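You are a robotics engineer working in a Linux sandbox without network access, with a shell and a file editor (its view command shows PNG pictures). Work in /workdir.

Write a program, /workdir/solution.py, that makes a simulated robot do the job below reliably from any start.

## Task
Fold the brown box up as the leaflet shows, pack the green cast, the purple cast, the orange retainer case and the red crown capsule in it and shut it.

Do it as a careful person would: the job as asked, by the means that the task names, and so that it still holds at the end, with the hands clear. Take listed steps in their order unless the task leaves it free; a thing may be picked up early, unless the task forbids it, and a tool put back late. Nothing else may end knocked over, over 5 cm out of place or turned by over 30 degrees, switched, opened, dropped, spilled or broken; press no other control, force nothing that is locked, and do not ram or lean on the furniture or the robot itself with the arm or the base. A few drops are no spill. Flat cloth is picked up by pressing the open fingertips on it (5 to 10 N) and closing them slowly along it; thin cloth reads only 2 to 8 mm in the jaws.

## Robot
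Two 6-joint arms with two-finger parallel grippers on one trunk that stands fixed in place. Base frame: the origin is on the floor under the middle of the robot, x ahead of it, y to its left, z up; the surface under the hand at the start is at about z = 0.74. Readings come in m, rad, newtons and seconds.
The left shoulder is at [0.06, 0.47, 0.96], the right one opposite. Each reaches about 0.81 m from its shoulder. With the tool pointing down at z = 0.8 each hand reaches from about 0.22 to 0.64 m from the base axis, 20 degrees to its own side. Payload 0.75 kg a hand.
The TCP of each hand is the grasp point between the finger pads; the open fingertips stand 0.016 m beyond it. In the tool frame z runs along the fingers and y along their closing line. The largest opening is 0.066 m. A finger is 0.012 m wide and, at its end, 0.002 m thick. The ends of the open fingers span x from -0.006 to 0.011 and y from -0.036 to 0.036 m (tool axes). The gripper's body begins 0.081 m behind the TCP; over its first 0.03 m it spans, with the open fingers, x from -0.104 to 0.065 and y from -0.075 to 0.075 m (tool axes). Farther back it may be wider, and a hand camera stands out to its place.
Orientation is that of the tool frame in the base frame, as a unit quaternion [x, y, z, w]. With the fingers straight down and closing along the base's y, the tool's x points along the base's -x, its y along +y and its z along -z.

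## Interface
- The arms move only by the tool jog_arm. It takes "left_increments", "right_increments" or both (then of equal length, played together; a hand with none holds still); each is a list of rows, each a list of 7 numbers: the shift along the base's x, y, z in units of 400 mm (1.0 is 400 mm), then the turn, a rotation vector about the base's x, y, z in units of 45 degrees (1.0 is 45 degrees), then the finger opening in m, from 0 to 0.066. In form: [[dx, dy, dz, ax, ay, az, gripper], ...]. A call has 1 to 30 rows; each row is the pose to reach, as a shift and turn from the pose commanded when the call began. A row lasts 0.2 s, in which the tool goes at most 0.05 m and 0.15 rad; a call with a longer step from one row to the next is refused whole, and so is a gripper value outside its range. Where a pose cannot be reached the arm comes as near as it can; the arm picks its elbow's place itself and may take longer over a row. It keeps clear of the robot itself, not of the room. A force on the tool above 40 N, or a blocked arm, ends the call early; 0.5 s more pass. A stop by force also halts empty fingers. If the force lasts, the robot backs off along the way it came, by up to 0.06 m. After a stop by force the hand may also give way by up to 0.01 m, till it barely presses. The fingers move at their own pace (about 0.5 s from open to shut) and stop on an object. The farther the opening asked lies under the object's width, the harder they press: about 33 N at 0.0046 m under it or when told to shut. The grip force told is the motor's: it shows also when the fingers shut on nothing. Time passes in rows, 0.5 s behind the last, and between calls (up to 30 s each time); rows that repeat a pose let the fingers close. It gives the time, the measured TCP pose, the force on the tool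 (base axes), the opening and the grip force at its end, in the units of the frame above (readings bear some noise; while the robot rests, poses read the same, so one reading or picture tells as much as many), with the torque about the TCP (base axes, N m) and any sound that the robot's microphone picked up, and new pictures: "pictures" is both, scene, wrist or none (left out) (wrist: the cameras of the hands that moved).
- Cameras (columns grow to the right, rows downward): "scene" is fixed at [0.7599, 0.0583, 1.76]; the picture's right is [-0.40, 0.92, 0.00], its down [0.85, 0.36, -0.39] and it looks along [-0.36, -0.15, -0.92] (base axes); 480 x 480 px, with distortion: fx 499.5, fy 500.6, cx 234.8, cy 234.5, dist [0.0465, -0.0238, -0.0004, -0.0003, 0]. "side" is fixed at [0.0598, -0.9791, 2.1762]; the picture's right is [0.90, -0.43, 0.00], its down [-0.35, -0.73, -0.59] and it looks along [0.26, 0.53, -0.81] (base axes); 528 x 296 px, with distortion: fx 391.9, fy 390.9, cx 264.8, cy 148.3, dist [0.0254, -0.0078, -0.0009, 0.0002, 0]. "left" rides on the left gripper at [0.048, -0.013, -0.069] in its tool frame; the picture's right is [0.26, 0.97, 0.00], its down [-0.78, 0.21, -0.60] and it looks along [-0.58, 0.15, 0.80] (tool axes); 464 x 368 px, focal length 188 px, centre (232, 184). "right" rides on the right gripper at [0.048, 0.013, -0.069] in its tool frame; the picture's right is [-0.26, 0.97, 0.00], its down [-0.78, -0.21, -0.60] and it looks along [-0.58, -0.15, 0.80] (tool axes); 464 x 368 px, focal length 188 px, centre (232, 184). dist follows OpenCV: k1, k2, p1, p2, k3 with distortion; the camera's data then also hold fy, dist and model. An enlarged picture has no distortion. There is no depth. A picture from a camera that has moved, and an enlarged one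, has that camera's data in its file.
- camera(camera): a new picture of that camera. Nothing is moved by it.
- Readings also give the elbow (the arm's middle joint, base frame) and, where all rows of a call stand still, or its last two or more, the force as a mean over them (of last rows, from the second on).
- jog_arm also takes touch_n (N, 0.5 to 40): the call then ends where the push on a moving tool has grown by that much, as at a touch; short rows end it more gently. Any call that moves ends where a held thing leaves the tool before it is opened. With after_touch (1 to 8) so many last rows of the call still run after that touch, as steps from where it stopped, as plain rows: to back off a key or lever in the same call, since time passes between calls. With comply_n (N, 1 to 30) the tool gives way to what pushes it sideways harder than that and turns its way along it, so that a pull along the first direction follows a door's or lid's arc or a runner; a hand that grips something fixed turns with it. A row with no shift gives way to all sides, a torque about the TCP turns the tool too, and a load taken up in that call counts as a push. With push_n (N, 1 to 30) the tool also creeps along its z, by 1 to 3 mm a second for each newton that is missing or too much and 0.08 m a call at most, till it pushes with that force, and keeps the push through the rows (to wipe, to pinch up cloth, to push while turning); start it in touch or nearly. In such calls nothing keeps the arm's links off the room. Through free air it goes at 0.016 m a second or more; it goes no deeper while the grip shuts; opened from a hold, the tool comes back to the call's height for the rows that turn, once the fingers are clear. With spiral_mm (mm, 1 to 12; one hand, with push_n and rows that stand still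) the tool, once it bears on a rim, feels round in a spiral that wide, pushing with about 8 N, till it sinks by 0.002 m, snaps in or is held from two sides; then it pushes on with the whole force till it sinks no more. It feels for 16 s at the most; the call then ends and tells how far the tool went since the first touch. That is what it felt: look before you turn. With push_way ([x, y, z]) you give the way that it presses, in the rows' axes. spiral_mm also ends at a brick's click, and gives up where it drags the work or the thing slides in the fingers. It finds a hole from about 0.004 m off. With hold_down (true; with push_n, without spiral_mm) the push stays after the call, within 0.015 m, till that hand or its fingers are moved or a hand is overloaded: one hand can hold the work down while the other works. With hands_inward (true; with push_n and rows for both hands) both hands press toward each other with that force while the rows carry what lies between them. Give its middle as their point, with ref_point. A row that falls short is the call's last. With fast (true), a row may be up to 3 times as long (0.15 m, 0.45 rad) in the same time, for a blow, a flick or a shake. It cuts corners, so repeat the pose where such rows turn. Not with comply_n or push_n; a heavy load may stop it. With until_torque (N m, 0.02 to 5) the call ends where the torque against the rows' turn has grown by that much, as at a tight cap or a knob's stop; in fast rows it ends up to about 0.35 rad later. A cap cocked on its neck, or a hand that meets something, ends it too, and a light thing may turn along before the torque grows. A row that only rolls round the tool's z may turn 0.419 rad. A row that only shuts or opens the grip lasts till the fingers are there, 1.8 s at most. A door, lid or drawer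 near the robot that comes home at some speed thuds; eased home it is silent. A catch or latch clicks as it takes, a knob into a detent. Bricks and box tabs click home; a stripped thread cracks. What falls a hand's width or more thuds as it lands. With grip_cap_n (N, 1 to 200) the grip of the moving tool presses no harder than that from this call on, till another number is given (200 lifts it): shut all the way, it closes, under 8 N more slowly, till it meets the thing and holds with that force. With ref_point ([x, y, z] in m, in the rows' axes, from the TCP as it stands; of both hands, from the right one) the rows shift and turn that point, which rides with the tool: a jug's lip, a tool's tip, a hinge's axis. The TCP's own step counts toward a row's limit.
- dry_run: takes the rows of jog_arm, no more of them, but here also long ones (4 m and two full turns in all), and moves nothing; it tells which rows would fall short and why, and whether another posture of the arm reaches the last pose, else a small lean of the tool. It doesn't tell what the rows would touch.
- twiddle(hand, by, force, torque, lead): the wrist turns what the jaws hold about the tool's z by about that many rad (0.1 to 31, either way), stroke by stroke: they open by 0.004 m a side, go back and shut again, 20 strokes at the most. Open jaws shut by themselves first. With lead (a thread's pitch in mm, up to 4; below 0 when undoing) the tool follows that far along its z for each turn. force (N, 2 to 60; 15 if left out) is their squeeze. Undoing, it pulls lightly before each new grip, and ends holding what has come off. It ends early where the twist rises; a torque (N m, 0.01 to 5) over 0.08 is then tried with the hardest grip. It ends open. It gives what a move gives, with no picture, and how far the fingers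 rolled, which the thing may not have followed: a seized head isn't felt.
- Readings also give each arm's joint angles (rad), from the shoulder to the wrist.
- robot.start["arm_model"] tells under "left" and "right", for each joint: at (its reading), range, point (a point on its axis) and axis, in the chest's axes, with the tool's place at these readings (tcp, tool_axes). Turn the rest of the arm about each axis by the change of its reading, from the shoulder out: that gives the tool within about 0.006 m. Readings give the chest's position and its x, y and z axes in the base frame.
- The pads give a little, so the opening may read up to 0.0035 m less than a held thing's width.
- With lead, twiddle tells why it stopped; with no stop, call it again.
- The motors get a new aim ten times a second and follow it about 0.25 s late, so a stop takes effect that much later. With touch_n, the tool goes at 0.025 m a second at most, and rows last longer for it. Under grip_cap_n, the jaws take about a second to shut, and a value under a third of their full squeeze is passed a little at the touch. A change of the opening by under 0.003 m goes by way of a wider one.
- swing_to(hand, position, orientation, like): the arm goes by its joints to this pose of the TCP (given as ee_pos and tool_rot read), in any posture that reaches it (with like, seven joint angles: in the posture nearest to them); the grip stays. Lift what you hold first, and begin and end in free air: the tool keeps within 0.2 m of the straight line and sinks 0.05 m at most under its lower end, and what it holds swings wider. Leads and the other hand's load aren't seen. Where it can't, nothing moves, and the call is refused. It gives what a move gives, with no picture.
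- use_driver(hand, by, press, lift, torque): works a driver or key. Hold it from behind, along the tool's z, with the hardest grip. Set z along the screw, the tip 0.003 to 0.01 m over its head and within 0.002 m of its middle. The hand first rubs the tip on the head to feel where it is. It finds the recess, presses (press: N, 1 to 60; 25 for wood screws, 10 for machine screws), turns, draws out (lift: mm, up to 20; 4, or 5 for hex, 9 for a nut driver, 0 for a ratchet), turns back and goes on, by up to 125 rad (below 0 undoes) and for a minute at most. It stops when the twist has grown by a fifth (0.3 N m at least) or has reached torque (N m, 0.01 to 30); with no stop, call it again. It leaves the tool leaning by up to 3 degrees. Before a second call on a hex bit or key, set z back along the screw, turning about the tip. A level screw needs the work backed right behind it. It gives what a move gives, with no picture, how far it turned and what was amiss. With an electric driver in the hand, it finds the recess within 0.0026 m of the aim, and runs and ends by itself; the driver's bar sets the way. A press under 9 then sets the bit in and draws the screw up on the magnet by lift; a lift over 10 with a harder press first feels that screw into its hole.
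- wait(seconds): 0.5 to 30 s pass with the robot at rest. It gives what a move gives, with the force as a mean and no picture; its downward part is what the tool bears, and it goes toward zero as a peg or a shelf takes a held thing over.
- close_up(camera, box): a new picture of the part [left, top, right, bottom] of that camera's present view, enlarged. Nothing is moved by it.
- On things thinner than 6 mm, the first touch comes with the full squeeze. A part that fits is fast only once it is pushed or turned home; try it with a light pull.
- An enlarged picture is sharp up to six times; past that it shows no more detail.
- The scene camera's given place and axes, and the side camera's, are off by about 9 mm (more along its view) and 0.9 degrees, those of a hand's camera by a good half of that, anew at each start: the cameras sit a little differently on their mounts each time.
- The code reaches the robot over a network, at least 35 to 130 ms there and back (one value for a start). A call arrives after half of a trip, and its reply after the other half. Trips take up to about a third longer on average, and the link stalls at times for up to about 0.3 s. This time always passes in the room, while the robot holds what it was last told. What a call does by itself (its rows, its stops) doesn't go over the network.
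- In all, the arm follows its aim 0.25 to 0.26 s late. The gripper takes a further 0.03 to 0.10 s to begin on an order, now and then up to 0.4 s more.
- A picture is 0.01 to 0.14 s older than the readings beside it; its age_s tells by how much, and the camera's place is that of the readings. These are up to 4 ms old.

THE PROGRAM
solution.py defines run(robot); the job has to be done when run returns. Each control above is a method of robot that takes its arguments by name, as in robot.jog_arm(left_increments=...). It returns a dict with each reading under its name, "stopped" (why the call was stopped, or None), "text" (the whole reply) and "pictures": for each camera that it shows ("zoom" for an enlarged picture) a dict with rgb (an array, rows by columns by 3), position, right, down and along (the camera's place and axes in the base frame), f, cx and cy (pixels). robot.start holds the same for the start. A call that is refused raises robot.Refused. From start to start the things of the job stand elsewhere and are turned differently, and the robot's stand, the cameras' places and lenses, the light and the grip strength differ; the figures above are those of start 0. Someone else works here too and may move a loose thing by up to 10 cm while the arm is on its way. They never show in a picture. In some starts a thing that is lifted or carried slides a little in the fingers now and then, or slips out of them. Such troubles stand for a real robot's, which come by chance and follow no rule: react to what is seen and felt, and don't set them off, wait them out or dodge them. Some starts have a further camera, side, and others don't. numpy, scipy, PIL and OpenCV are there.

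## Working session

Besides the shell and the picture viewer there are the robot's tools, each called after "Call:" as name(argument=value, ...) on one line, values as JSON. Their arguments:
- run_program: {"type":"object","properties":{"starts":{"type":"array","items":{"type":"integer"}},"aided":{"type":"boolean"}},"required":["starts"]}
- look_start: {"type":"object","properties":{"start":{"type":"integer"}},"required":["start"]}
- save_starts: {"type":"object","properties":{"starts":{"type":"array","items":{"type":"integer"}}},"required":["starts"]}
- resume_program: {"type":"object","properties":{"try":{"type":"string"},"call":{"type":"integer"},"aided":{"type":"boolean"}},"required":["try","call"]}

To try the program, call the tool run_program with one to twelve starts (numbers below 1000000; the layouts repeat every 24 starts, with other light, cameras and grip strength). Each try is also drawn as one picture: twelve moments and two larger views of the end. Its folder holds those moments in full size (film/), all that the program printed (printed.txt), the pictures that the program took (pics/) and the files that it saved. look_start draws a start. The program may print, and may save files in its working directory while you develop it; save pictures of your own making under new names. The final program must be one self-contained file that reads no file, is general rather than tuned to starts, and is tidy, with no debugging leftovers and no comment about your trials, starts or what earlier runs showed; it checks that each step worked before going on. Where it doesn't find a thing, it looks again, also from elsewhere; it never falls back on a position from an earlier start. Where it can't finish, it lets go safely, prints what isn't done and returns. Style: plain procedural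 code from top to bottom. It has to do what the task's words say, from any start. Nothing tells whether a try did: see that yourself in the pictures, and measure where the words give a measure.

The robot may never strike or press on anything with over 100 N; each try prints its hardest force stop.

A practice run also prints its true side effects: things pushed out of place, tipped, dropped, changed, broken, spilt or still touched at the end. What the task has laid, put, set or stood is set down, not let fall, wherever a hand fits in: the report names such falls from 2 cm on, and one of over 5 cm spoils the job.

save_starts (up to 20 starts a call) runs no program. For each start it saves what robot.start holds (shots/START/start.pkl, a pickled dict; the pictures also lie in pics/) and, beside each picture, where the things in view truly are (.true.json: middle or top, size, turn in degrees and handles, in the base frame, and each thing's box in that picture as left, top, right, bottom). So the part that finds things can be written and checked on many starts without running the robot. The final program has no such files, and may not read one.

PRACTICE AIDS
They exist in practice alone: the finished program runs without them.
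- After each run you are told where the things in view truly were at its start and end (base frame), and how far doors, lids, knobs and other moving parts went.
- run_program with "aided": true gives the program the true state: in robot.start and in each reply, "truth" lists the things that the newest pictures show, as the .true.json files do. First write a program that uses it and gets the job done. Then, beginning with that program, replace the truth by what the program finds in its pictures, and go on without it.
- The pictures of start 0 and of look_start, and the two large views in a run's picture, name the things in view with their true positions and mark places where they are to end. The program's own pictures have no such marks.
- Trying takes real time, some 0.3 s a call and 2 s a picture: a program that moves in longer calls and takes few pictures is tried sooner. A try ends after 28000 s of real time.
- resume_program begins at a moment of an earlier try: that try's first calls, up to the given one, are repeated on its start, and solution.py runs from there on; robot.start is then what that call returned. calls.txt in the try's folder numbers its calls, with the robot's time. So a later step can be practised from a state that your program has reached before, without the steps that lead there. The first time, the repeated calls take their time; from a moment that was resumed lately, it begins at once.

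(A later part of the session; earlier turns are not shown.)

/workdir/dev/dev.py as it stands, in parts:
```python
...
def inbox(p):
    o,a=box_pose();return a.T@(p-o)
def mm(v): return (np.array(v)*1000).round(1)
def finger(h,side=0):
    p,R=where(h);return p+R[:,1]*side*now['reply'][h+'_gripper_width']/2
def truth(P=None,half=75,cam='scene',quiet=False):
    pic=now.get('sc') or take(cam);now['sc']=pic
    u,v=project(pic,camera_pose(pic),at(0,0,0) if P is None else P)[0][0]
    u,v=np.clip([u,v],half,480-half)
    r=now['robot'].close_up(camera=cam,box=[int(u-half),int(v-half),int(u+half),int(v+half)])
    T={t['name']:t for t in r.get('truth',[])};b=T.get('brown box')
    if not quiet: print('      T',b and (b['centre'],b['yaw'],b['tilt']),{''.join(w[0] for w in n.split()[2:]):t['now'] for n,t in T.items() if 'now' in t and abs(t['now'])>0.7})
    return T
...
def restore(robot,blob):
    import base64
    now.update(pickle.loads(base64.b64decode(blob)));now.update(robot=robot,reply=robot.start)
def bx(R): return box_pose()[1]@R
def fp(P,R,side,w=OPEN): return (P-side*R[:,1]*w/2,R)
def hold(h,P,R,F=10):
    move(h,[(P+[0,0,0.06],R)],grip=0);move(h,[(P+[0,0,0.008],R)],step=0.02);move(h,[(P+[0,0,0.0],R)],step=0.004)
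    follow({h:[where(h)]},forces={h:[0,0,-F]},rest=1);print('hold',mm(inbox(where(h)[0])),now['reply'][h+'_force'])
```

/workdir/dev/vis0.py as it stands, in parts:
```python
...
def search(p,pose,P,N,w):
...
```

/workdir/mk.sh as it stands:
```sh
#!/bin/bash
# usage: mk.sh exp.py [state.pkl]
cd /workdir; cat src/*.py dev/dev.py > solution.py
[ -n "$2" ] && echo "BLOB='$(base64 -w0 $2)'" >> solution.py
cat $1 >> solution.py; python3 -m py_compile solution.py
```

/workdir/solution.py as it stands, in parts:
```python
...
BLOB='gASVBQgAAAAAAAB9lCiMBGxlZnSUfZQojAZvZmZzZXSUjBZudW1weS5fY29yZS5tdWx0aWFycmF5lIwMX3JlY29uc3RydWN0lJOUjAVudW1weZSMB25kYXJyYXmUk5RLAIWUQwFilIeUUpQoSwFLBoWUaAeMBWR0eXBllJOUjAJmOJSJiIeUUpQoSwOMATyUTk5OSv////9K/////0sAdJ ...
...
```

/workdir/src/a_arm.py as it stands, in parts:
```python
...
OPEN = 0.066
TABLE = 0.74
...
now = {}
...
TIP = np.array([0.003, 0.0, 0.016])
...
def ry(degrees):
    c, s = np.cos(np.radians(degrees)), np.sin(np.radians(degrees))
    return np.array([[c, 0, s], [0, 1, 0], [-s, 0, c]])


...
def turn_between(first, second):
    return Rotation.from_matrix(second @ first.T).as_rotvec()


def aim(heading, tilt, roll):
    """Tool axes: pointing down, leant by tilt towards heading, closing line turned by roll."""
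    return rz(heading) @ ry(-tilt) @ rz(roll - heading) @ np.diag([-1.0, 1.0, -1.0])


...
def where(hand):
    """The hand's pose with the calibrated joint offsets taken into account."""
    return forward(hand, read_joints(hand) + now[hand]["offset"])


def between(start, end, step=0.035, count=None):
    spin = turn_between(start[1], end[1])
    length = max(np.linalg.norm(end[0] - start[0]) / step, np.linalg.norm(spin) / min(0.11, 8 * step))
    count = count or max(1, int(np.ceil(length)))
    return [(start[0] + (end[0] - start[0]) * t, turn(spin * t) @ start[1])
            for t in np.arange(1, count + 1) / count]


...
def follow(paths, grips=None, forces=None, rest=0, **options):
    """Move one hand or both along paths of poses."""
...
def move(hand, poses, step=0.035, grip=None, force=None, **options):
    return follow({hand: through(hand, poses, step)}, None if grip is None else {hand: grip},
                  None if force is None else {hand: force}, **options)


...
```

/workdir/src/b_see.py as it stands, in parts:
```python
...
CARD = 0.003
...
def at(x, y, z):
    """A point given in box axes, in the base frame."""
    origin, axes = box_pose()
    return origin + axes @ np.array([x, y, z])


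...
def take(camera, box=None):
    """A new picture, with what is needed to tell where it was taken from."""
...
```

Call:
resume_program(try="009_start1", call=35, aided=true)

```text
start 1: the program ran to its end; ended at 127 s after 69 calls; force stops 0; side effects: post box is still touched; picture: runs/013_start1/film.png
truly, at the start (base frame, m): brown box middle [0.355, 0.014, 0.741], turned -31.0 degrees; green cast middle [0.367, -0.23, 0.758], turned -87.0 degrees; brown box inside top [0.356, 0.015, 0.743], turned -31.0 degrees; purple cast middle [0.473, -0.309, 0.758], turned -87.0 degrees; orange retainer case middle [0.47, -0.223, 0.757], turned -87.0 degrees; red crown capsule middle [0.373, -0.319, 0.755], turned -87.0 degrees; teal t-shirt middle [0.386, -0.55, 0.785], its own corners (two of the hem, then the upper outer ends) [[0.43, -0.414, 0.746], [0.404, -0.55, 0.745], [0.309, -0.464, 0.747], [0.465, -0.48, 0.745]], the middle of its top edge [0.377, -0.69, 0.753], 13% lying open; dispatch tray middle [0.42, -0.269, 0.746], turned -87.0 degrees; brown box left side middle [0.257, 0.073, 0.741], turned to 0.0 degrees (shut 90.0, open 0.0); grey laundry basket middle [0.515, -0.55, 0.765], turned -90.0 degrees; brown box left front ear middle [0.202, -0.019, 0.741], turned to -0.0 degrees (shut 90.0, open 0.0); brown box front wall middle [0.301, -0.076, 0.741], turned to -0.0 degrees (shut 90.0, open 0.0); brown box left back ear middle [0.311, 0.161, 0.741], turned to 0.0 degrees (shut 90.0, open 0.0); brown box wall top middle [0.288, -0.098, 0.741], turned to -0.0 degrees (shut 90.0, open 0.0); brown box back wall middle [0.409, 0.103, 0.741], turned to -0.0 degrees (shut 90.0, open 0.0); brown box right front ear middle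 [0.397, -0.137, 0.741], turned to -0.0 degrees (shut 90.0, open 0.0)
truly, at the end (base frame, m): brown box middle [0.353, 0.015, 0.741], turned -32.0 degrees; green cast middle [0.367, -0.23, 0.758], turned -87.0 degrees; brown box inside top [0.354, 0.016, 0.743], turned -32.0 degrees; purple cast middle [0.473, -0.309, 0.758], turned -87.0 degrees; orange retainer case middle [0.47, -0.223, 0.757], turned -87.0 degrees; red crown capsule middle [0.373, -0.319, 0.755], turned -87.0 degrees; brown box right side middle [0.45, -0.045, 0.742], turned to 0.6 degrees (shut 90.0, open 0.0); brown box back wall middle [0.408, 0.104, 0.741], turned to 0.2 degrees (shut 90.0, open 0.0); brown box right front ear middle [0.394, -0.136, 0.742], turned to -0.0 degrees (shut 90.0, open 0.0); brown box front wall middle [0.298, -0.074, 0.742], turned to 0.0 degrees (shut 90.0, open 0.0); brown box right back ear middle [0.504, 0.043, 0.742], turned to 0.4 degrees (shut 90.0, open 0.0); brown box wall top middle [0.284, -0.096, 0.742], turned to -0.0 degrees (shut 90.0, open 0.0); brown box left side middle [0.256, 0.075, 0.742], turned to 0.1 degrees (shut 90.0, open 0.0); brown box inner wall middle [0.271, -0.118, 0.742], turned to -0.0 degrees (shut 90.0, open 0.0); brown box left back ear middle [0.31, 0.163, 0.742], turned to 0.1 degrees (shut 90.0, open 0.0); brown box lid middle [0.46, 0.188, 0.742], turned to -0.1 degrees (shut 90.0, open 0.0)
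truly, parts that move: brown box left side turns from 90 (shut) to 0 (open) degrees: 0 at the start, 0 to 0.1 on the way, 0.1 at the end; brown box left front ear turns from 90 (shut) to 0 (open) degrees: -0 at the start, -0 to -0 on the way, -0 at the end; brown box front wall turns from 90 (shut) to 0 (open) degrees: -0 at the start, -0 to -0 on the way, 0 at the end; brown box left back ear turns from 90 (shut) to 0 (open) degrees: 0 at the start, 0 to 0.1 on the way, 0.1 at the end; brown box wall top turns from 90 (shut) to 0 (open) degrees: -0 at the start, -0 to -0 on the way, -0 at the end; brown box back wall turns from 90 (shut) to 0 (open) degrees: -0 at the start, -0 to 0.2 on the way, 0.2 at the end; brown box right front ear turns from 90 (shut) to 0 (open) degrees: -0 at the start, -0 to -0 on the way, -0 at the end; brown box left lid wing turns from 90 (shut) to 0 (open) degrees: 0 at the start, 0 to 0 on the way, 0 at the end
[6.4, -7.0, 25.4]
12 14 8
  f [141.6 -40.2   3. ] a 1 r 50.1 [-2.9, -2.9, 3.3] 0.1 [0.433, -0.034, 0.741]
  f [136.3 -40.2   2.8] a 0 r 44.8 [29.6, 3.9, 2.4] 0.1 [0.432, -0.034, 0.741]
  f [135.5 -40.9   7.1] a 6 r 44.2 [9.6, -8.4, -6.1] 6.5 [0.432, -0.034, 0.741]
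  f [134.9 -41.   10.2] a 10 r 44.1 [17.6, 0.7, -5.9] 10.5 [0.432, -0.034, 0.741]
  f [104.7 -38.3  12.1] a 36 r 16.3 [10.0, 12.9, -4.2] 0.1 [0.431, -0.034, 0.741]
  f [100.9 -40.2  16.2] a 56 r 16.6 [5.8, 6.2, -3.8] 0.1 [0.431, -0.034, 0.741]
  f [137.1 -41.1  20.5] a 21 r 49.0 [-12.1, -11.7, 2.1] 0.1 [0.431, -0.034, 0.741]
  f [137.1 -41.1  20.5] a 21 r 49.0 [-12.1, -11.7, 2.1] 0.1 [0.431, -0.034, 0.741]
20 7 8
  f [140.6 -40.5   2.7] a 0 r 49.1 [-3.3, -4.2, 2.9] 0.1 [0.431, -0.034, 0.741]
  f [134.5 -40.1   2.8] a 0 r 43.0 [21.2, 5.0, 3.8] 0.1 [0.431, -0.034, 0.741]
  f [119.9 -39.1  10.8] a 16 r 29.5 [0.1, 1.5, -4.0] 0.6 [0.431, -0.034, 0.741]
  f [115.2 -37.8  16.7] a 31 r 27.7 [13.9, 13.0, -4.2] 0.6 [0.431, -0.034, 0.741]
  f [112.3 -39.2  21.2] a 42 r 27.9 [13.4, 13.4, -5.2] 0.6 [0.431, -0.034, 0.741]
  f [106.5 -40.   26.1] a 58 r 28.0 [13.0, 12.3, -4.1] 0.6 [0.431, -0.034, 0.741]
  f [100.6 -42.1  29.5] a 71 r 28.4 [9.1, 8.2, -5.4] 0.6 [0.431, -0.034, 0.741]
  f [135.5 -42.4  31.5] a 33 r 52.7 [-13.5, -11.9, 0.8] 0.6 [0.431, -0.034, 0.741]
  f [135.5 -42.4  31.5] a 33 r 52.7 [-13.5, -11.9, 0.8] 0.6 [0.431, -0.034, 0.741]
20 3 8
  f [112.9 -37.9  21. ] a 41 r 28.3 [13.9, 14.1, -3.2] 0.6 [0.431, -0.033, 0.741]
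  f [109.5 -40.3  26.9] a 54 r 30.3 [12.5, 12.4, -3.5] 0.6 [0.431, -0.033, 0.741]
  f [101.1 -39.5  29.8] a 71 r 28.9 [13.1, 12.3, -3.8] 0.6 [0.431, -0.033, 0.741]
  f [ 93.4 -40.5  30.8] a 86 r 28.3 [13.2, 13.5, -3.1] 0.6 [0.431, -0.033, 0.741]
  f [ 85.5 -41.   30.6] a 102 r 28.7 [11.8, 12.2, -4.5] 0.6 [0.431, -0.033, 0.741]
  f [122.4 -40.6  32.2] a 44 r 42.9 [-12.3, -10.9, 1.1] 0.6 [0.431, -0.033, 0.741]
  f [122.4 -40.6  32.2] a 44 r 42.9 [-12.3, -10.9, 1.1] 0.6 [0.431, -0.033, 0.741]
20 0 0
  f [ 97.8 -38.6  36.4] a 79 r 34.5 [12.8, 12.9, -3.6] 0.6 [0.431, -0.033, 0.741]
  f [ 86.1 -38.9  36.9] a 99 r 34.8 [12.7, 12.7, -4.3] 0.6 [0.431, -0.033, 0.741]
  f [ 77.3 -39.3  34.4] a 114 r 34.9 [12.9, 13.8, -3.7] 0.6 [0.431, -0.033, 0.741]
  f [ 69.8 -40.4  30.3] a 128 r 35.3 [12.8, 12.9, -4.4] 0.6 [0.431, -0.033, 0.741]
  f [105.7 -40.1  31.9] a 64 r 32.6 [-13.1, -11.7, 0.8] 0.6 [0.431, -0.033, 0.741]
  f [105.7 -40.1  31.9] a 64 r 32.6 [-13.1, -11.7, 0.8] 0.6 [0.431, -0.033, 0.741]
```

```bash
cd /workdir && cat > tmp/e.py <<'E'
def run(robot):
    restore(robot,BLOB);h='right'
    hold('left',at(0.03,0.02,CARD+0.004),aim(-70,35,-70),22)
    def arc(a,r,y=-0.04): return fp(at(0.0915+r*np.cos(np.radians(a)),y,0.0025+r*np.sin(np.radians(a))),R,-1)
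    def F(a,N): return bx(np.array([-N*np.cos(np.radians(a)),0,-N*np.sin(np.radians(a))]))
    def rep(): 
        p=inbox(finger(h,-1));d=p-[0.0915,0,0.0025];T=truth(at(0.11,0,0),40,quiet=True).get('brown box right side',{})
        print('  f',mm(p),'a %.0f r %.1f'%(np.degrees(np.arctan2(d[2],d[0])),1000*np.hypot(d[0],d[2])),now['reply'][h+'_force'],T.get('now'),T.get('pivot'));return np.hypot(d[0],d[2]),T.get('now')
    for tilt,N,down,angles in((15,14,8,(4,8)),(15,14,8,(4,8,12)),(22,7,8,(10,20,30,45)),(22,3,0,(30,45,60,75,90)),(22,0,0,(70,90,105,120))):
        R=bx(ry(tilt)@aim(90,0,90));print(tilt,N,down)
        move(h,[fp(at(0.147,-0.04,0.04),R,-1),fp(at(0.145,-0.04,0.015),R,-1)],grip=OPEN)
        if N>5:
            move(h,[fp(at(0.141,-0.04,0.002),R,-1)],step=0.004);rep()
            move(h,[fp(at(0.134,-0.04,0.002),R,-1)],step=0.003,force=F(0,N+4)+[0,0,-down],rest=1);r,_=rep()
        else: r=0.035
        for a in angles:
            follow({h:between(where(h),arc(a,r),0.005)},forces={h:F(a,N)+(F(a+90,-3))});_,got=rep()
        if got<a/2: break
        p,_=where(h)
        follow({h:[(p,R)]*4},forces={h:np.outer([0.6,0.4,0.2,0],F(a,N))});rep()
        move(h,[(p+bx(np.array([0.012,0,0])),R),(at(0.147,-0.04,p[2]-TABLE)+R[:,1]*0.033,R)],step=0.004);rep()
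        now['robot'].wait(seconds=3);rep()
E
./mk.sh tmp/e.py tmp/st1.pkl
```

```text
(no output)
```

Call:
resume_program(try="009_start1", call=35, aided=true)

```text
start 1: the program ran to its end; ended at 108 s after 50 calls; force stops 0; side effects: post box is still touched; picture: runs/014_start1/film.png
truly, at the start (base frame, m): brown box middle [0.355, 0.014, 0.741], turned -31.0 degrees; green cast middle [0.367, -0.23, 0.758], turned -87.0 degrees; brown box inside top [0.356, 0.015, 0.743], turned -31.0 degrees; purple cast middle [0.473, -0.309, 0.758], turned -87.0 degrees; orange retainer case middle [0.47, -0.223, 0.757], turned -87.0 degrees; red crown capsule middle [0.373, -0.319, 0.755], turned -87.0 degrees; teal t-shirt middle [0.386, -0.55, 0.785], its own corners (two of the hem, then the upper outer ends) [[0.43, -0.414, 0.746], [0.404, -0.55, 0.745], [0.309, -0.464, 0.747], [0.465, -0.48, 0.745]], the middle of its top edge [0.377, -0.69, 0.753], 13% lying open; dispatch tray middle [0.42, -0.269, 0.746], turned -87.0 degrees; brown box left side middle [0.257, 0.073, 0.741], turned to 0.0 degrees (shut 90.0, open 0.0); grey laundry basket middle [0.515, -0.55, 0.765], turned -90.0 degrees; brown box left front ear middle [0.202, -0.019, 0.741], turned to -0.0 degrees (shut 90.0, open 0.0); brown box front wall middle [0.301, -0.076, 0.741], turned to -0.0 degrees (shut 90.0, open 0.0); brown box left back ear middle [0.311, 0.161, 0.741], turned to 0.0 degrees (shut 90.0, open 0.0); brown box wall top middle [0.288, -0.098, 0.741], turned to -0.0 degrees (shut 90.0, open 0.0); brown box back wall middle [0.409, 0.103, 0.741], turned to -0.0 degrees (shut 90.0, open 0.0); brown box right front ear middle [0.397, -0.137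, 0.741], turned to -0.0 degrees (shut 90.0, open 0.0)
truly, at the end (base frame, m): brown box middle [0.352, 0.015, 0.741], turned -32.0 degrees; green cast middle [0.367, -0.23, 0.758], turned -87.0 degrees; brown box inside top [0.353, 0.017, 0.743], turned -32.0 degrees; purple cast middle [0.473, -0.309, 0.758], turned -87.0 degrees; orange retainer case middle [0.47, -0.223, 0.757], turned -87.0 degrees; red crown capsule middle [0.373, -0.319, 0.755], turned -87.0 degrees; brown box right side middle [0.448, -0.046, 0.742], turned to 0.6 degrees (shut 90.0, open 0.0); brown box back wall middle [0.407, 0.103, 0.741], turned to 0.2 degrees (shut 90.0, open 0.0); brown box right front ear middle [0.391, -0.136, 0.742], turned to -0.0 degrees (shut 90.0, open 0.0); brown box front wall middle [0.296, -0.073, 0.742], turned to 0.0 degrees (shut 90.0, open 0.0); brown box right back ear middle [0.503, 0.042, 0.742], turned to 0.4 degrees (shut 90.0, open 0.0); brown box wall top middle [0.282, -0.095, 0.742], turned to -0.0 degrees (shut 90.0, open 0.0); brown box left side middle [0.255, 0.076, 0.742], turned to 0.1 degrees (shut 90.0, open 0.0); brown box inner wall middle [0.269, -0.116, 0.742], turned to -0.0 degrees (shut 90.0, open 0.0); brown box left back ear middle [0.311, 0.164, 0.742], turned to 0.1 degrees (shut 90.0, open 0.0); brown box lid middle [0.46, 0.187, 0.742], turned to -0.2 degrees (shut 90.0, open 0.0)
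truly, parts that move: brown box left side turns from 90 (shut) to 0 (open) degrees: 0 at the start, 0 to 0.1 on the way, 0.1 at the end; brown box left front ear turns from 90 (shut) to 0 (open) degrees: -0 at the start, -0 to -0 on the way, -0 at the end; brown box front wall turns from 90 (shut) to 0 (open) degrees: -0 at the start, -0 to -0 on the way, 0 at the end; brown box left back ear turns from 90 (shut) to 0 (open) degrees: 0 at the start, 0 to 0.1 on the way, 0.1 at the end; brown box wall top turns from 90 (shut) to 0 (open) degrees: -0 at the start, -0 to -0 on the way, -0 at the end; brown box back wall turns from 90 (shut) to 0 (open) degrees: -0 at the start, -0 to 0.2 on the way, 0.2 at the end; brown box right front ear turns from 90 (shut) to 0 (open) degrees: -0 at the start, -0 to -0 on the way, -0 at the end; brown box left lid wing turns from 90 (shut) to 0 (open) degrees: 0 at the start, 0 to 0 on the way, 0 at the end
hold [30.9 19.3  7.9] [8.6, -8.0, 25.1]
15 14 8
  f [141.8 -38.9   4.6] a 2 r 50.3 [2.3, 1.4, 3.0] 0.1 [0.433, -0.033, 0.741]
  f [135.6 -39.8   2.6] a 0 r 44.1 [30.0, 5.6, 3.0] 0.1 [0.432, -0.033, 0.741]
  f [135.1 -40.6   3.4] a 1 r 43.6 [10.0, -7.7, -4.7] 1.3 [0.431, -0.034, 0.741]
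  f [134.4 -40.7   8.3] a 8 r 43.3 [9.0, -7.7, -6.9] 7.7 [0.431, -0.034, 0.741]
  f [134.1 -42.4   7.5] a 7 r 42.9 [-3.3, -3.4, -4.6] 1.2 [0.431, -0.034, 0.741]
  f [150.  -40.6  17.3] a 14 r 60.4 [3.6, 2.7, -4.5] 1.2 [0.431, -0.034, 0.741]
  f [150.  -40.6  17.3] a 14 r 60.4 [3.6, 2.7, -4.5] 1.2 [0.431, -0.033, 0.741]
15 14 8
  f [140.5 -38.7   4.7] a 3 r 49.0 [3.1, 3.9, 2.4] 1.2 [0.431, -0.033, 0.741]
  f [133.7 -39.9   2.5] a -0 r 42.2 [30.7, 6.1, 1.7] 0.9 [0.43, -0.034, 0.741]
  f [132.9 -40.6   8.3] a 8 r 41.8 [22.1, 5.1, -5.9] 8.5 [0.43, -0.034, 0.741]
  f [132.7 -40.6   8.5] a 8 r 41.7 [3.5, -13.0, 1.9] 8.6 [0.429, -0.034, 0.741]
  f [132.5 -40.7   9.4] a 10 r 41.6 [12.8, -4.9, -7.5] 10.5 [0.429, -0.034, 0.741]
  f [132.9 -41.8   8.1] a 8 r 41.8 [-2.4, -2.2, -4.9] 0.5 [0.429, -0.034, 0.741]
  f [147.5 -40.1  18.2] a 16 r 58.2 [-2.8, -3.2, -4.8] 0.5 [0.429, -0.034, 0.741]
  f [147.5 -40.1  18.2] a 16 r 58.2 [-2.8, -3.2, -4.8] 0.5 [0.429, -0.034, 0.741]
22 7 8
  f [141.1 -39.    4.3] a 2 r 49.6 [4.3, 3.7, 3.8] 0.5 [0.429, -0.034, 0.741]
  f [132.9 -40.    3. ] a 1 r 41.4 [13.9, -1.7, 2.4] 0.4 [0.429, -0.034, 0.741]
  f [117.7 -36.5  13. ] a 22 r 28.2 [7.7, 8.2, -4.0] 0.6 [0.429, -0.034, 0.741]
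  f [114.1 -39.9  17. ] a 33 r 26.8 [-0.4, 0.2, -3.7] 0.6 [0.429, -0.034, 0.741]
  f [112.2 -38.9  20.2] a 41 r 27.2 [14.0, 13.0, -3.7] 0.6 [0.429, -0.034, 0.741]
  f [105.6 -41.6  24.3] a 57 r 25.9 [10.2, 10.7, -4.1] 0.6 [0.429, -0.034, 0.741]
```

```bash
cd /workdir && cat > tmp/e.py <<'E'
def run(robot):
    restore(robot,BLOB);h='left'
    hold('right',at(0.112,-0.02,CARD+0.003),aim(50,12,50),20)
    R=bx(ry(-20)@aim(0,0,-90))
    def arc(a,r,y=0.0): return fp(at(0.0915-r*np.cos(np.radians(a)),y,0.0025+r*np.sin(np.radians(a))),R,-1)
    def F(a,N): return bx(np.array([N*np.cos(np.radians(a)),0,-N*np.sin(np.radians(a))]))
    def rep(): 
        p=inbox(finger(h,-1));d=p-[0.0915,0,0.0025];T=truth(at(0.0,0,0),70,quiet=True);t=T.get('brown box right side',{})
        print('  f',mm(p),'a %.0f r %.1f'%(np.degrees(np.arctan2(d[2],-d[0])),1000*np.hypot(d[0],d[2])),now['reply'][h+'_force'],t.get('now'),t.get('pivot'),T.get('brown box',{}).get('tilt'),T.get('brown box left side',{}).get('now'));return np.hypot(d[0],d[2]),t.get('now')
    move(h,[fp(at(-0.147,0,0.05),R,-1),fp(at(-0.145,0,0.015),R,-1)],grip=OPEN)
    move(h,[fp(at(-0.142,0,0.003),R,-1)],step=0.004);rep()
    move(h,[fp(at(-0.136,0,0.003),R,-1)],step=0.003,force=F(0,8)+[0,0,-3],rest=1);r,_=rep()
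    for a in (3,6,10,15,20,25,30,35,40,45):
        follow({h:between(where(h),arc(a,r-0.0005),0.006)},forces={h:F(a,8)});r,got=rep()
        if got is not None and got<a/3: break
    take('scene')
    p,_=where(h)
    move(h,[(p+bx(np.array([-0.02,0,0.02])),R),(p+bx(np.array([-0.09,0,0.02])),R)],step=0.008);rep()
    now['robot'].wait(seconds=5);rep()
    move('right',[(at(0.112,-0.02,0.1),aim(50,12,50))]);rep()
    now['robot'].wait(seconds=10);rep();take('scene')
E
./mk.sh tmp/e.py tmp/st1.pkl
```

```text
(no output)
```

Call:
resume_program(try="009_start1", call=35, aided=true)

```text
start 1: the program ran to its end; ended at 98 s after 22 calls; force stops 0; side effects: none; picture: runs/015_start1/film.png
truly, at the start (base frame, m): brown box middle [0.355, 0.014, 0.741], turned -31.0 degrees; green cast middle [0.367, -0.23, 0.758], turned -87.0 degrees; brown box inside top [0.356, 0.015, 0.743], turned -31.0 degrees; purple cast middle [0.473, -0.309, 0.758], turned -87.0 degrees; orange retainer case middle [0.47, -0.223, 0.757], turned -87.0 degrees; red crown capsule middle [0.373, -0.319, 0.755], turned -87.0 degrees; teal t-shirt middle [0.386, -0.55, 0.785], its own corners (two of the hem, then the upper outer ends) [[0.43, -0.414, 0.746], [0.404, -0.55, 0.745], [0.309, -0.464, 0.747], [0.465, -0.48, 0.745]], the middle of its top edge [0.377, -0.69, 0.753], 13% lying open; dispatch tray middle [0.42, -0.269, 0.746], turned -87.0 degrees; brown box left side middle [0.257, 0.073, 0.741], turned to 0.0 degrees (shut 90.0, open 0.0); grey laundry basket middle [0.515, -0.55, 0.765], turned -90.0 degrees; brown box left front ear middle [0.202, -0.019, 0.741], turned to -0.0 degrees (shut 90.0, open 0.0); brown box front wall middle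 [0.301, -0.076, 0.741], turned to -0.0 degrees (shut 90.0, open 0.0); brown box left back ear middle [0.311, 0.161, 0.741], turned to 0.0 degrees (shut 90.0, open 0.0); brown box wall top middle [0.288, -0.098, 0.741], turned to -0.0 degrees (shut 90.0, open 0.0); brown box back wall middle [0.409, 0.103, 0.741], turned to -0.0 degrees (shut 90.0, open 0.0); brown box right front ear middle [0.397, -0.137, 0.741], turned to -0.0 degrees (shut 90.0, open 0.0)
truly, at the end (base frame, m): brown box middle [0.352, 0.01, 0.742], turned -31.0 degrees; green cast middle [0.367, -0.23, 0.758], turned -87.0 degrees; brown box inside top [0.352, 0.011, 0.743], turned -31.0 degrees; purple cast middle [0.473, -0.309, 0.758], turned -87.0 degrees; orange retainer case middle [0.47, -0.223, 0.757], turned -87.0 degrees; red crown capsule middle [0.373, -0.319, 0.755], turned -87.0 degrees; brown box left side middle [0.254, 0.07, 0.741], turned to -0.0 degrees (shut 90.0, open 0.0); brown box right side middle [0.449, -0.05, 0.741], turned to -0.0 degrees (shut 90.0, open 0.0); brown box left front ear middle [0.199, -0.022, 0.741], turned to -0.0 degrees (shut 90.0, open 0.0); brown box left back ear middle [0.308, 0.158, 0.742], turned to 0.1 degrees (shut 90.0, open 0.0); brown box right front ear middle [0.393, -0.141, 0.742], turned to 0.1 degrees (shut 90.0, open 0.0); brown box right back ear middle [0.503, 0.039, 0.742], turned to 0.2 degrees (shut 90.0, open 0.0); brown box front wall middle [0.297, -0.079, 0.742], turned to 0.0 degrees (shut 90.0, open 0.0); brown box back wall middle [0.406, 0.099, 0.741], turned to -0.0 degrees (shut 90.0, open 0.0); brown box wall top middle [0.284, -0.101, 0.742], turned to -0.0 degrees (shut 90.0, open 0.0); brown box inner wall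 middle [0.27, -0.123, 0.742], turned to -0.0 degrees (shut 90.0, open 0.0)
truly, parts that move: brown box left side turns from 90 (shut) to 0 (open) degrees: 0 at the start, 0 to 0 on the way, -0 at the end; brown box left front ear turns from 90 (shut) to 0 (open) degrees: -0 at the start, -0 to -0 on the way, -0 at the end; brown box front wall turns from 90 (shut) to 0 (open) degrees: -0 at the start, -0 to -0 on the way, 0 at the end; brown box left back ear turns from 90 (shut) to 0 (open) degrees: 0 at the start, 0 to 0.1 on the way, 0.1 at the end; brown box wall top turns from 90 (shut) to 0 (open) degrees: -0 at the start, -0 to -0 on the way, -0 at the end; brown box back wall turns from 90 (shut) to 0 (open) degrees: -0 at the start, -0 to -0 on the way, -0 at the end; brown box right front ear turns from 90 (shut) to 0 (open) degrees: -0 at the start, -0 to 0.1 on the way, 0.1 at the end; brown box left lid wing turns from 90 (shut) to 0 (open) degrees: 0 at the start, 0 to 0 on the way, 0 at the end
hold [112.1 -20.7   5.8] [8.1, 8.9, 28.0]
   >> left hand out of reach, approached as far as the arm can: row 21 (row 21: the arm would meet the robot's body; short by 0.016 m and 0.017 rad)
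   >> left hand out of reach, approached as far as the arm can: row 4 (row 4: the arm would meet the robot's body; short by 0.005 m and 0.0 rad)
  f [-142.4   -2.1   38.2] a 9 r 236.6 [-2.7, 7.4, 2.7] -0.0 [0.433, -0.034, 0.741] 0 -0.0
   >> left hand out of reach, approached as far as the arm can: row 8 (row 8: the arm would meet the robot's body; short by 0.004 m and 0.0 rad)
  f [-125.4   -5.3   26.6] a 6 r 218.3 [-4.0, 8.2, 2.8] -0.0 [0.433, -0.034, 0.741] 0 -0.0
  f [-110.3   -4.1   24.6] a 6 r 203.0 [-4.0, 8.9, 1.9] -0.0 [0.433, -0.034, 0.741] 0 -0.0
   >> left hand out of reach, approached as far as the arm can: row 9 (row 9: the arm would meet the robot's body; short by 0.004 m and 0.0 rad)
  f [-154.3   -6.4   56.3] a 12 r 251.6 [6.9, -9.8, -1.6] -0.0 [0.433, -0.034, 0.741] 0 -0.0
  f [-154.3   -6.4   56.3] a 12 r 251.6 [6.9, -9.8, -1.6] -0.0 [0.433, -0.034, 0.741] 0 -0.0
  f [-155.4   -6.4   57. ] a 12 r 252.8 [6.0, -6.5, -1.4] -0.0 [0.43, -0.038, 0.742] 0 -0.0
  f [-155.4   -6.4   57. ] a 12 r 252.8 [6.0, -6.5, -1.4] -0.0 [0.43, -0.038, 0.742] 0 -0.0
```

```bash
cd /workdir && cat > tmp/e.py <<'E'
import re
def probe(h,poses,grip=OPEN):
    o,a=now[h]['command']
    rows=[np.r_[(p-r@TIP-o+a@TIP)/0.4,turn_between(a,r)/(np.pi/4),grip].tolist() for p,r in poses]
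    return now['robot'].dry_run(**{h+'_increments':rows})['text']
def run(robot):
    restore(robot,BLOB);h='left'
    for y,z in((0.08,0.745),(-0.08,0.745),(0.08,0.79)):
      for hd,tl,ro in((0,0,-90),(0,0,0),(0,0,-180),(0,20,-90),(0,40,-90),(-30,20,-120),(-90,30,-90),(-60,35,-60),(-90,50,-90),(0,55,-90)):
        if y<0 and tl<10: continue
        R=aim(hd,tl,ro);xs=0.42-0.01*np.arange(26)
        t=probe(h,[(np.array([0.40,y,0.9]),R)]+[(np.array([x,y,z]),R) for x in xs])
        m=re.search(r'row (\d+)[^\n]*?robot',t)
        rows=[int(k) for k in re.findall(r"row (\d+): the arm would meet the robot",t)]
        print(y,z,hd,tl,ro,'first blocked x',xs[rows[0]-2].round(2) if rows else t[:200])
    print(t)
E
./mk.sh tmp/e.py tmp/st1.pkl
```

```text
(no output)
```

Call:
resume_program(try="009_start1", call=35)

```text
start 1: the program ran to its end; ended at 63 s after 27 calls; force stops 0; side effects: none; picture: runs/016_start1/film.png
truly, at the start (base frame, m): brown box middle [0.355, 0.014, 0.741], turned -31.0 degrees; green cast middle [0.367, -0.23, 0.758], turned -87.0 degrees; brown box inside top [0.356, 0.015, 0.743], turned -31.0 degrees; purple cast middle [0.473, -0.309, 0.758], turned -87.0 degrees; orange retainer case middle [0.47, -0.223, 0.757], turned -87.0 degrees; red crown capsule middle [0.373, -0.319, 0.755], turned -87.0 degrees; teal t-shirt middle [0.386, -0.55, 0.785], its own corners (two of the hem, then the upper outer ends) [[0.43, -0.414, 0.746], [0.404, -0.55, 0.745], [0.309, -0.464, 0.747], [0.465, -0.48, 0.745]], the middle of its top edge [0.377, -0.69, 0.753], 13% lying open; dispatch tray middle [0.42, -0.269, 0.746], turned -87.0 degrees; brown box left side middle [0.257, 0.073, 0.741], turned to 0.0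 degrees (shut 90.0, open 0.0); grey laundry basket middle [0.515, -0.55, 0.765], turned -90.0 degrees; brown box left front ear middle [0.202, -0.019, 0.741], turned to -0.0 degrees (shut 90.0, open 0.0); brown box front wall middle [0.301, -0.076, 0.741], turned to -0.0 degrees (shut 90.0, open 0.0); brown box left back ear middle [0.311, 0.161, 0.741], turned to 0.0 degrees (shut 90.0, open 0.0); brown box wall top middle [0.288, -0.098, 0.741], turned to -0.0 degrees (shut 90.0, open 0.0); brown box back wall middle [0.409, 0.103, 0.741], turned to -0.0 degrees (shut 90.0, open 0.0); brown box right front ear middle [0.397, -0.137, 0.741], turned to -0.0 degrees (shut 90.0, open 0.0)
truly, at the end (base frame, m): brown box middle [0.355, 0.014, 0.741], turned -31.0 degrees; green cast middle [0.367, -0.23, 0.758], turned -87.0 degrees; brown box inside top [0.356, 0.015, 0.743], turned -31.0 degrees; purple cast middle [0.473, -0.309, 0.758], turned -87.0 degrees; orange retainer case middle [0.47, -0.223, 0.757], turned -87.0 degrees; red crown capsule middle [0.373, -0.319, 0.755], turned -87.0 degrees; teal t-shirt middle [0.386, -0.55, 0.785], its own corners (two of the hem, then the upper outer ends) [[0.43, -0.414, 0.746], [0.404, -0.55, 0.745], [0.309, -0.464, 0.747], [0.465, -0.48, 0.745]], the middle of its top edge [0.377, -0.69, 0.753], 13% lying open; folded teal t-shirt middle [0.452, 0.503, 0.769], turned -89.0 degrees; folded teal t-shirt middle [0.457, 0.507, 0.749], turned -91.0 degrees; brown box left lid wing middle [0.372, 0.244, 0.741], turned to 0.0 degrees (shut 90.0, open 0.0); dispatch tray middle [0.42, -0.269, 0.746], turned -87.0 degrees; brown box left back ear middle [0.311, 0.161, 0.741], turned to 0.0 degrees (shut 90.0, open 0.0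); grey laundry basket middle [0.515, -0.55, 0.765], turned -90.0 degrees; brown box lid flap middle [0.509, 0.269, 0.741], turned to 0.0 degrees (shut 90.0, open 0.0); brown box inner wall middle [0.275, -0.12, 0.741], turned to 0.0 degrees (shut 90.0, open 0.0); brown box lid middle [0.46, 0.188, 0.741], turned to 0.0 degrees (shut 90.0, open 0.0)
truly, parts that move: brown box left side turns from 90 (shut) to 0 (open) degrees: 0 at the start, 0 to 0 on the way, 0 at the end; brown box left front ear turns from 90 (shut) to 0 (open) degrees: -0 at the start, -0 to -0 on the way, -0 at the end; brown box front wall turns from 90 (shut) to 0 (open) degrees: -0 at the start, -0 to -0 on the way, -0 at the end; brown box left back ear turns from 90 (shut) to 0 (open) degrees: 0 at the start, 0 to 0 on the way, 0 at the end; brown box wall top turns from 90 (shut) to 0 (open) degrees: -0 at the start, -0 to -0 on the way, -0 at the end; brown box back wall turns from 90 (shut) to 0 (open) degrees: -0 at the start, -0 to -0 on the way, -0 at the end; brown box right front ear turns from 90 (shut) to 0 (open) degrees: -0 at the start, -0 to -0 on the way, -0 at the end; brown box left lid wing turns from 90 (shut) to 0 (open) degrees: 0 at the start, 0 to 0 on the way, 0 at the end
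9, 20, 21, 22, 23, 24, 25, 26, 27 (row 1: joint 6 at its end (1 is at the shoulder); short by 0.102 m an
0.08 0.745 0 20 -90 first blocked x 0.28
0.08 0.745 0 40 -90 first blocked x 0.3
0.08 0.745 -30 20 -120 first blocked x 0.28
0.08 0.745 -90 30 -90 first blocked x 0.25
0.08 0.745 -60 35 -60 first blocked x left hand would fall short: row 17, 18, 19, 20, 21, 22, 23, 24, 25, 26, 27 (row 17: joint 4, 6 at its end (1 is at the shoulder); short by 0.011 m and 0.017 rad; no clear posture reaches the last pose
0.08 0.745 -90 50 -90 first blocked x 0.25
0.08 0.745 0 55 -90 first blocked x 0.35
-0.08 0.745 0 20 -90 first blocked x left hand would fall short: row 1, 2, 3, 4, 5, 6, 7, 16, 17, 18, 19, 20, 21, 22, 23, 24, 25, 26, 27 (row 1: the arm is stretched; short by 0.031 m and 0.087 rad; no clear posture reaches the last pose
-0.08 0.745 0 40 -90 first blocked x left hand would fall short: row 2, 3, 14, 15, 16, 17, 18, 19, 20, 21, 22, 23, 24, 25, 26, 27 (row 2: joint 2 at its end (1 is at the shoulder); short by 0.02 m and 0.0 rad; no clear posture reaches th
-0.08 0.745 -30 20 -120 first blocked x 0.28
-0.08 0.745 -90 30 -90 first blocked x 0.25
-0.08 0.745 -60 35 -60 first blocked x 0.27
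-0.08 0.745 -90 50 -90 first blocked x 0.25
-0.08 0.745 0 55 -90 first blocked x left hand would fall short: row 2, 3, 4, 5, 9, 10, 11, 12, 13, 14, 15, 16, 17, 18, 19, 20, 21, 22, 23, 24, 25, 26, 27 (row 2: joint 2 at its end (1 is at the shoulder); short by 0.024 m and 0.0 rad; n
0.08 0.79 0 0 -90 first blocked x 0.22
0.08 0.79 0 0 0 first blocked x 0.18
0.08 0.79 0 0 -180 first blocked x left hand would fall short: row 1, 2, 3, 4, 5, 6, 7, 8, 9, 10, 11, 12, 13, 14, 15, 16, 17, 18, 19, 20, 21, 22, 23, 24, 25, 26, 27 (row 1: joint 6 at its end (1 is at the shoulder); short by 0.102 m an
0.08 0.79 0 20 -90 first blocked x 0.25
0.08 0.79 0 40 -90 first blocked x 0.3
0.08 0.79 -30 20 -120 first blocked x 0.25
0.08 0.79 -90 30 -90 first blocked x 0.23
0.08 0.79 -60 35 -60 first blocked x left hand would fall short: row 15, 16, 17, 19, 20, 21, 22, 23, 24, 25, 26, 27 (row 15: the arm can't take that pose from this posture; short by 0.006 m and 0.0 rad; no clear posture reaches the last 
0.08 0.79 -90 50 -90 first blocked x 0.23
0.08 0.79 0 55 -90 first blocked x 0.31
left hand would fall short: row 13, 14, 15, 16, 17, 18, 19, 20, 21, 22, 23, 24, 25, 26, 27 (row 13: the arm would meet the robot's body; short by 0.004 m and 0.0 rad; no clear posture reaches the last pose from here)
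```

View /workdir/runs/015_start1/film.png

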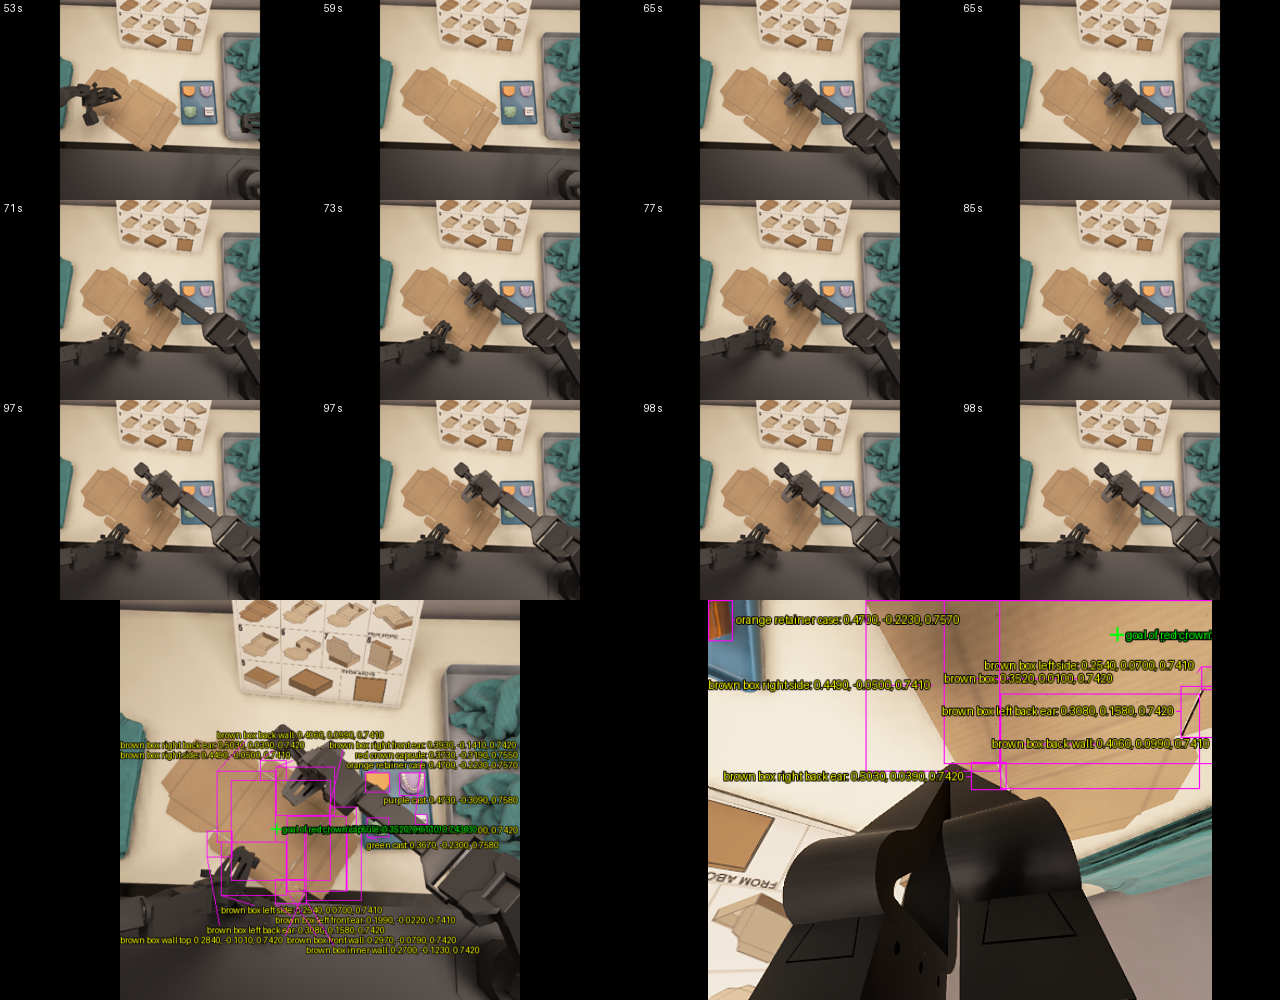

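```bash
cd /workdir
cat > tmp/e.py <<'E'
def run(robot):
    restore(robot,BLOB);h='left';Y=0.072
    hold('right',at(0.112,0.04,CARD+0.003),aim(50,18,50),20)
    R=bx(ry(-12)@aim(0,0,-90))
    def arc(a,r,y=Y): return fp(at(0.0915-r*np.cos(np.radians(a)),y,0.0025+r*np.sin(np.radians(a))),R,-1)
    def F(a,N): return bx(np.array([N*np.cos(np.radians(a)),0,-N*np.sin(np.radians(a))]))
    def rep(): 
        p=inbox(finger(h,-1));d=p-[0.0915,0,0.0025];T=truth(at(0.0,0,0),70,quiet=True);t=T.get('brown box right side',{})
        print('  f',mm(p),'a %.0f r %.1f'%(np.degrees(np.arctan2(d[2],-d[0])),1000*np.hypot(d[0],d[2])),now['reply'][h+'_force'],t.get('now'),t.get('pivot'),T.get('brown box',{}).get('tilt'),T.get('brown box left side',{}).get('now'));return np.hypot(d[0],d[2]),t.get('now')
    move(h,[fp(at(-0.147,Y,0.05),R,-1),fp(at(-0.145,Y,0.015),R,-1)],grip=OPEN)
    move(h,[fp(at(-0.142,Y,0.003),R,-1)],step=0.004);rep()
    move(h,[fp(at(-0.136,Y,0.003),R,-1)],step=0.003,force=F(0,8)+[0,0,-3],rest=1);r,_=rep()
    for a in (3,6,10,15,20,25,30,35,40,45):
        follow({h:between(where(h),arc(a,r-0.0005),0.006)},forces={h:F(a,8)});r,got=rep()
        if got is not None and got<a/3: break
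    take('scene')
    p,_=where(h)
    move(h,[(p+bx(np.array([-0.02,0,0.02])),R),(p+bx(np.array([-0.06,0.0,0.04])),R)],step=0.008);rep()
    now['robot'].wait(seconds=5);rep()
    move('right',[(at(0.112,0.04,0.1),aim(50,18,50))]);rep()
    now['robot'].wait(seconds=10);rep();take('scene')
E
./mk.sh tmp/e.py tmp/st1.pkl
```

```text
(no output)
```

Call:
resume_program(try="009_start1", call=35, aided=true)

```text
start 1: the program ran to its end; ended at 97 s after 22 calls; force stops 0; side effects: none; picture: runs/017_start1/film.png
truly, at the start (base frame, m): brown box middle [0.355, 0.014, 0.741], turned -31.0 degrees; green cast middle [0.367, -0.23, 0.758], turned -87.0 degrees; brown box inside top [0.356, 0.015, 0.743], turned -31.0 degrees; purple cast middle [0.473, -0.309, 0.758], turned -87.0 degrees; orange retainer case middle [0.47, -0.223, 0.757], turned -87.0 degrees; red crown capsule middle [0.373, -0.319, 0.755], turned -87.0 degrees; teal t-shirt middle [0.386, -0.55, 0.785], its own corners (two of the hem, then the upper outer ends) [[0.43, -0.414, 0.746], [0.404, -0.55, 0.745], [0.309, -0.464, 0.747], [0.465, -0.48, 0.745]], the middle of its top edge [0.377, -0.69, 0.753], 13% lying open; dispatch tray middle [0.42, -0.269, 0.746], turned -87.0 degrees; brown box left side middle [0.257, 0.073, 0.741], turned to 0.0 degrees (shut 90.0, open 0.0); grey laundry basket middle [0.515, -0.55, 0.765], turned -90.0 degrees; brown box left front ear middle [0.202, -0.019, 0.741], turned to -0.0 degrees (shut 90.0, open 0.0); brown box front wall middle [0.301, -0.076, 0.741], turned to -0.0 degrees (shut 90.0, open 0.0); brown box left back ear middle [0.311, 0.161, 0.741], turned to 0.0 degrees (shut 90.0, open 0.0); brown box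 wall top middle [0.288, -0.098, 0.741], turned to -0.0 degrees (shut 90.0, open 0.0); brown box back wall middle [0.409, 0.103, 0.741], turned to -0.0 degrees (shut 90.0, open 0.0); brown box right front ear middle [0.397, -0.137, 0.741], turned to -0.0 degrees (shut 90.0, open 0.0)
truly, at the end (base frame, m): brown box middle [0.351, 0.009, 0.741], turned -32.0 degrees; green cast middle [0.367, -0.23, 0.758], turned -87.0 degrees; brown box inside top [0.352, 0.011, 0.743], turned -32.0 degrees; purple cast middle [0.473, -0.309, 0.758], turned -87.0 degrees; orange retainer case middle [0.47, -0.223, 0.757], turned -87.0 degrees; red crown capsule middle [0.373, -0.319, 0.755], turned -87.0 degrees; brown box left back ear middle [0.308, 0.157, 0.742], turned to 0.0 degrees (shut 90.0, open 0.0); brown box left side middle [0.253, 0.069, 0.742], turned to 0.0 degrees (shut 90.0, open 0.0); brown box right side middle [0.448, -0.05, 0.742], turned to 0.0 degrees (shut 90.0, open 0.0); brown box right back ear middle [0.502, 0.038, 0.742], turned to 0.9 degrees (shut 90.0, open 0.0); brown box left lid wing middle [0.37, 0.24, 0.742], turned to -0.0 degrees (shut 90.0, open 0.0); brown box back wall middle [0.405, 0.098, 0.742], turned to 0.0 degrees (shut 90.0, open 0.0); brown box right front ear middle [0.392, -0.141, 0.742], turned to 0.1 degrees (shut 90.0, open 0.0); brown box right lid wing middle [0.547, 0.131, 0.742], turned to 0.0 degrees (shut 90.0, open 0.0); brown box left front ear middle [0.198, -0.022, 0.742], turned to -0.0 degrees (shut 90.0, open 0.0); brown box lid middle [0.457, 0.183, 0.742], turned to -0.0 degrees (shut 90.0, open 0.0)
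truly, parts that move: brown box left side turns from 90 (shut) to 0 (open) degrees: 0 at the start, 0 to 0 on the way, 0 at the end; brown box left front ear turns from 90 (shut) to 0 (open) degrees: -0 at the start, -0 to -0 on the way, -0 at the end; brown box front wall turns from 90 (shut) to 0 (open) degrees: -0 at the start, -0 to -0 on the way, -0 at the end; brown box left back ear turns from 90 (shut) to 0 (open) degrees: 0 at the start, 0 to 0 on the way, 0 at the end; brown box wall top turns from 90 (shut) to 0 (open) degrees: -0 at the start, -0 to -0 on the way, -0 at the end; brown box back wall turns from 90 (shut) to 0 (open) degrees: -0 at the start, -0 to 0.1 on the way, 0 at the end; brown box right front ear turns from 90 (shut) to 0 (open) degrees: -0 at the start, -0 to 0.1 on the way, 0.1 at the end; brown box left lid wing turns from 90 (shut) to 0 (open) degrees: 0 at the start, 0 to 0 on the way, -0 at the end
hold [112.4  40.7   6.8] [0.5, -1.1, 24.9]
  f [-140.8   72.5    4. ] a 0 r 232.3 [-4.3, 6.7, 4.2] -0.0 [0.433, -0.034, 0.741] 0 -0.0
  f [-127.2   71.7    7.1] a 1 r 218.7 [-3.6, 5.3, 3.2] -0.0 [0.433, -0.034, 0.741] 0 -0.0
  f [-113.5   69.9   21.9] a 5 r 205.9 [-1.7, 1.8, -6.0] -0.0 [0.433, -0.034, 0.741] 0 -0.0
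  f [-171.6   68.6   66.1] a 14 r 270.7 [4.8, -6.8, -4.4] -0.0 [0.433, -0.034, 0.741] 0 -0.0
  f [-171.6   68.6   66.1] a 14 r 270.7 [4.8, -6.8, -4.4] -0.0 [0.433, -0.034, 0.741] 0 -0.0
  f [-173.2   69.6   65.9] a 13 r 272.2 [2.3, -5.0, -4.1] 0.0 [0.429, -0.038, 0.741] 0 0.0
  f [-173.2   69.6   65.9] a 13 r 272.2 [2.3, -5.0, -4.1] 0.0 [0.429, -0.038, 0.741] 0 0.0
```

```bash
cd /workdir && python3 - <<'E'
s=open('tmp/e.py').read()
s=s.replace("""    move(h,[fp(at(-0.142,Y,0.003),R,-1)],step=0.004);rep()
    move(h,[fp(at(-0.136,Y,0.003),R,-1)],step=0.003,force=F(0,8)+[0,0,-3],rest=1);r,_=rep()
""","""    move(h,[fp(at(-0.141,Y,0.002),R,-1)],step=0.004,force=[0,0,-4]);rep()
    move(h,[fp(at(-0.135,Y,0.002),R,-1)],step=0.003,force=F(0,12)+[0,0,-8],rest=1);r,_=rep()
""")
open('tmp/e.py','w').write(s)
E
./mk.sh tmp/e.py tmp/st1.pkl
```

```text
(no output)
```

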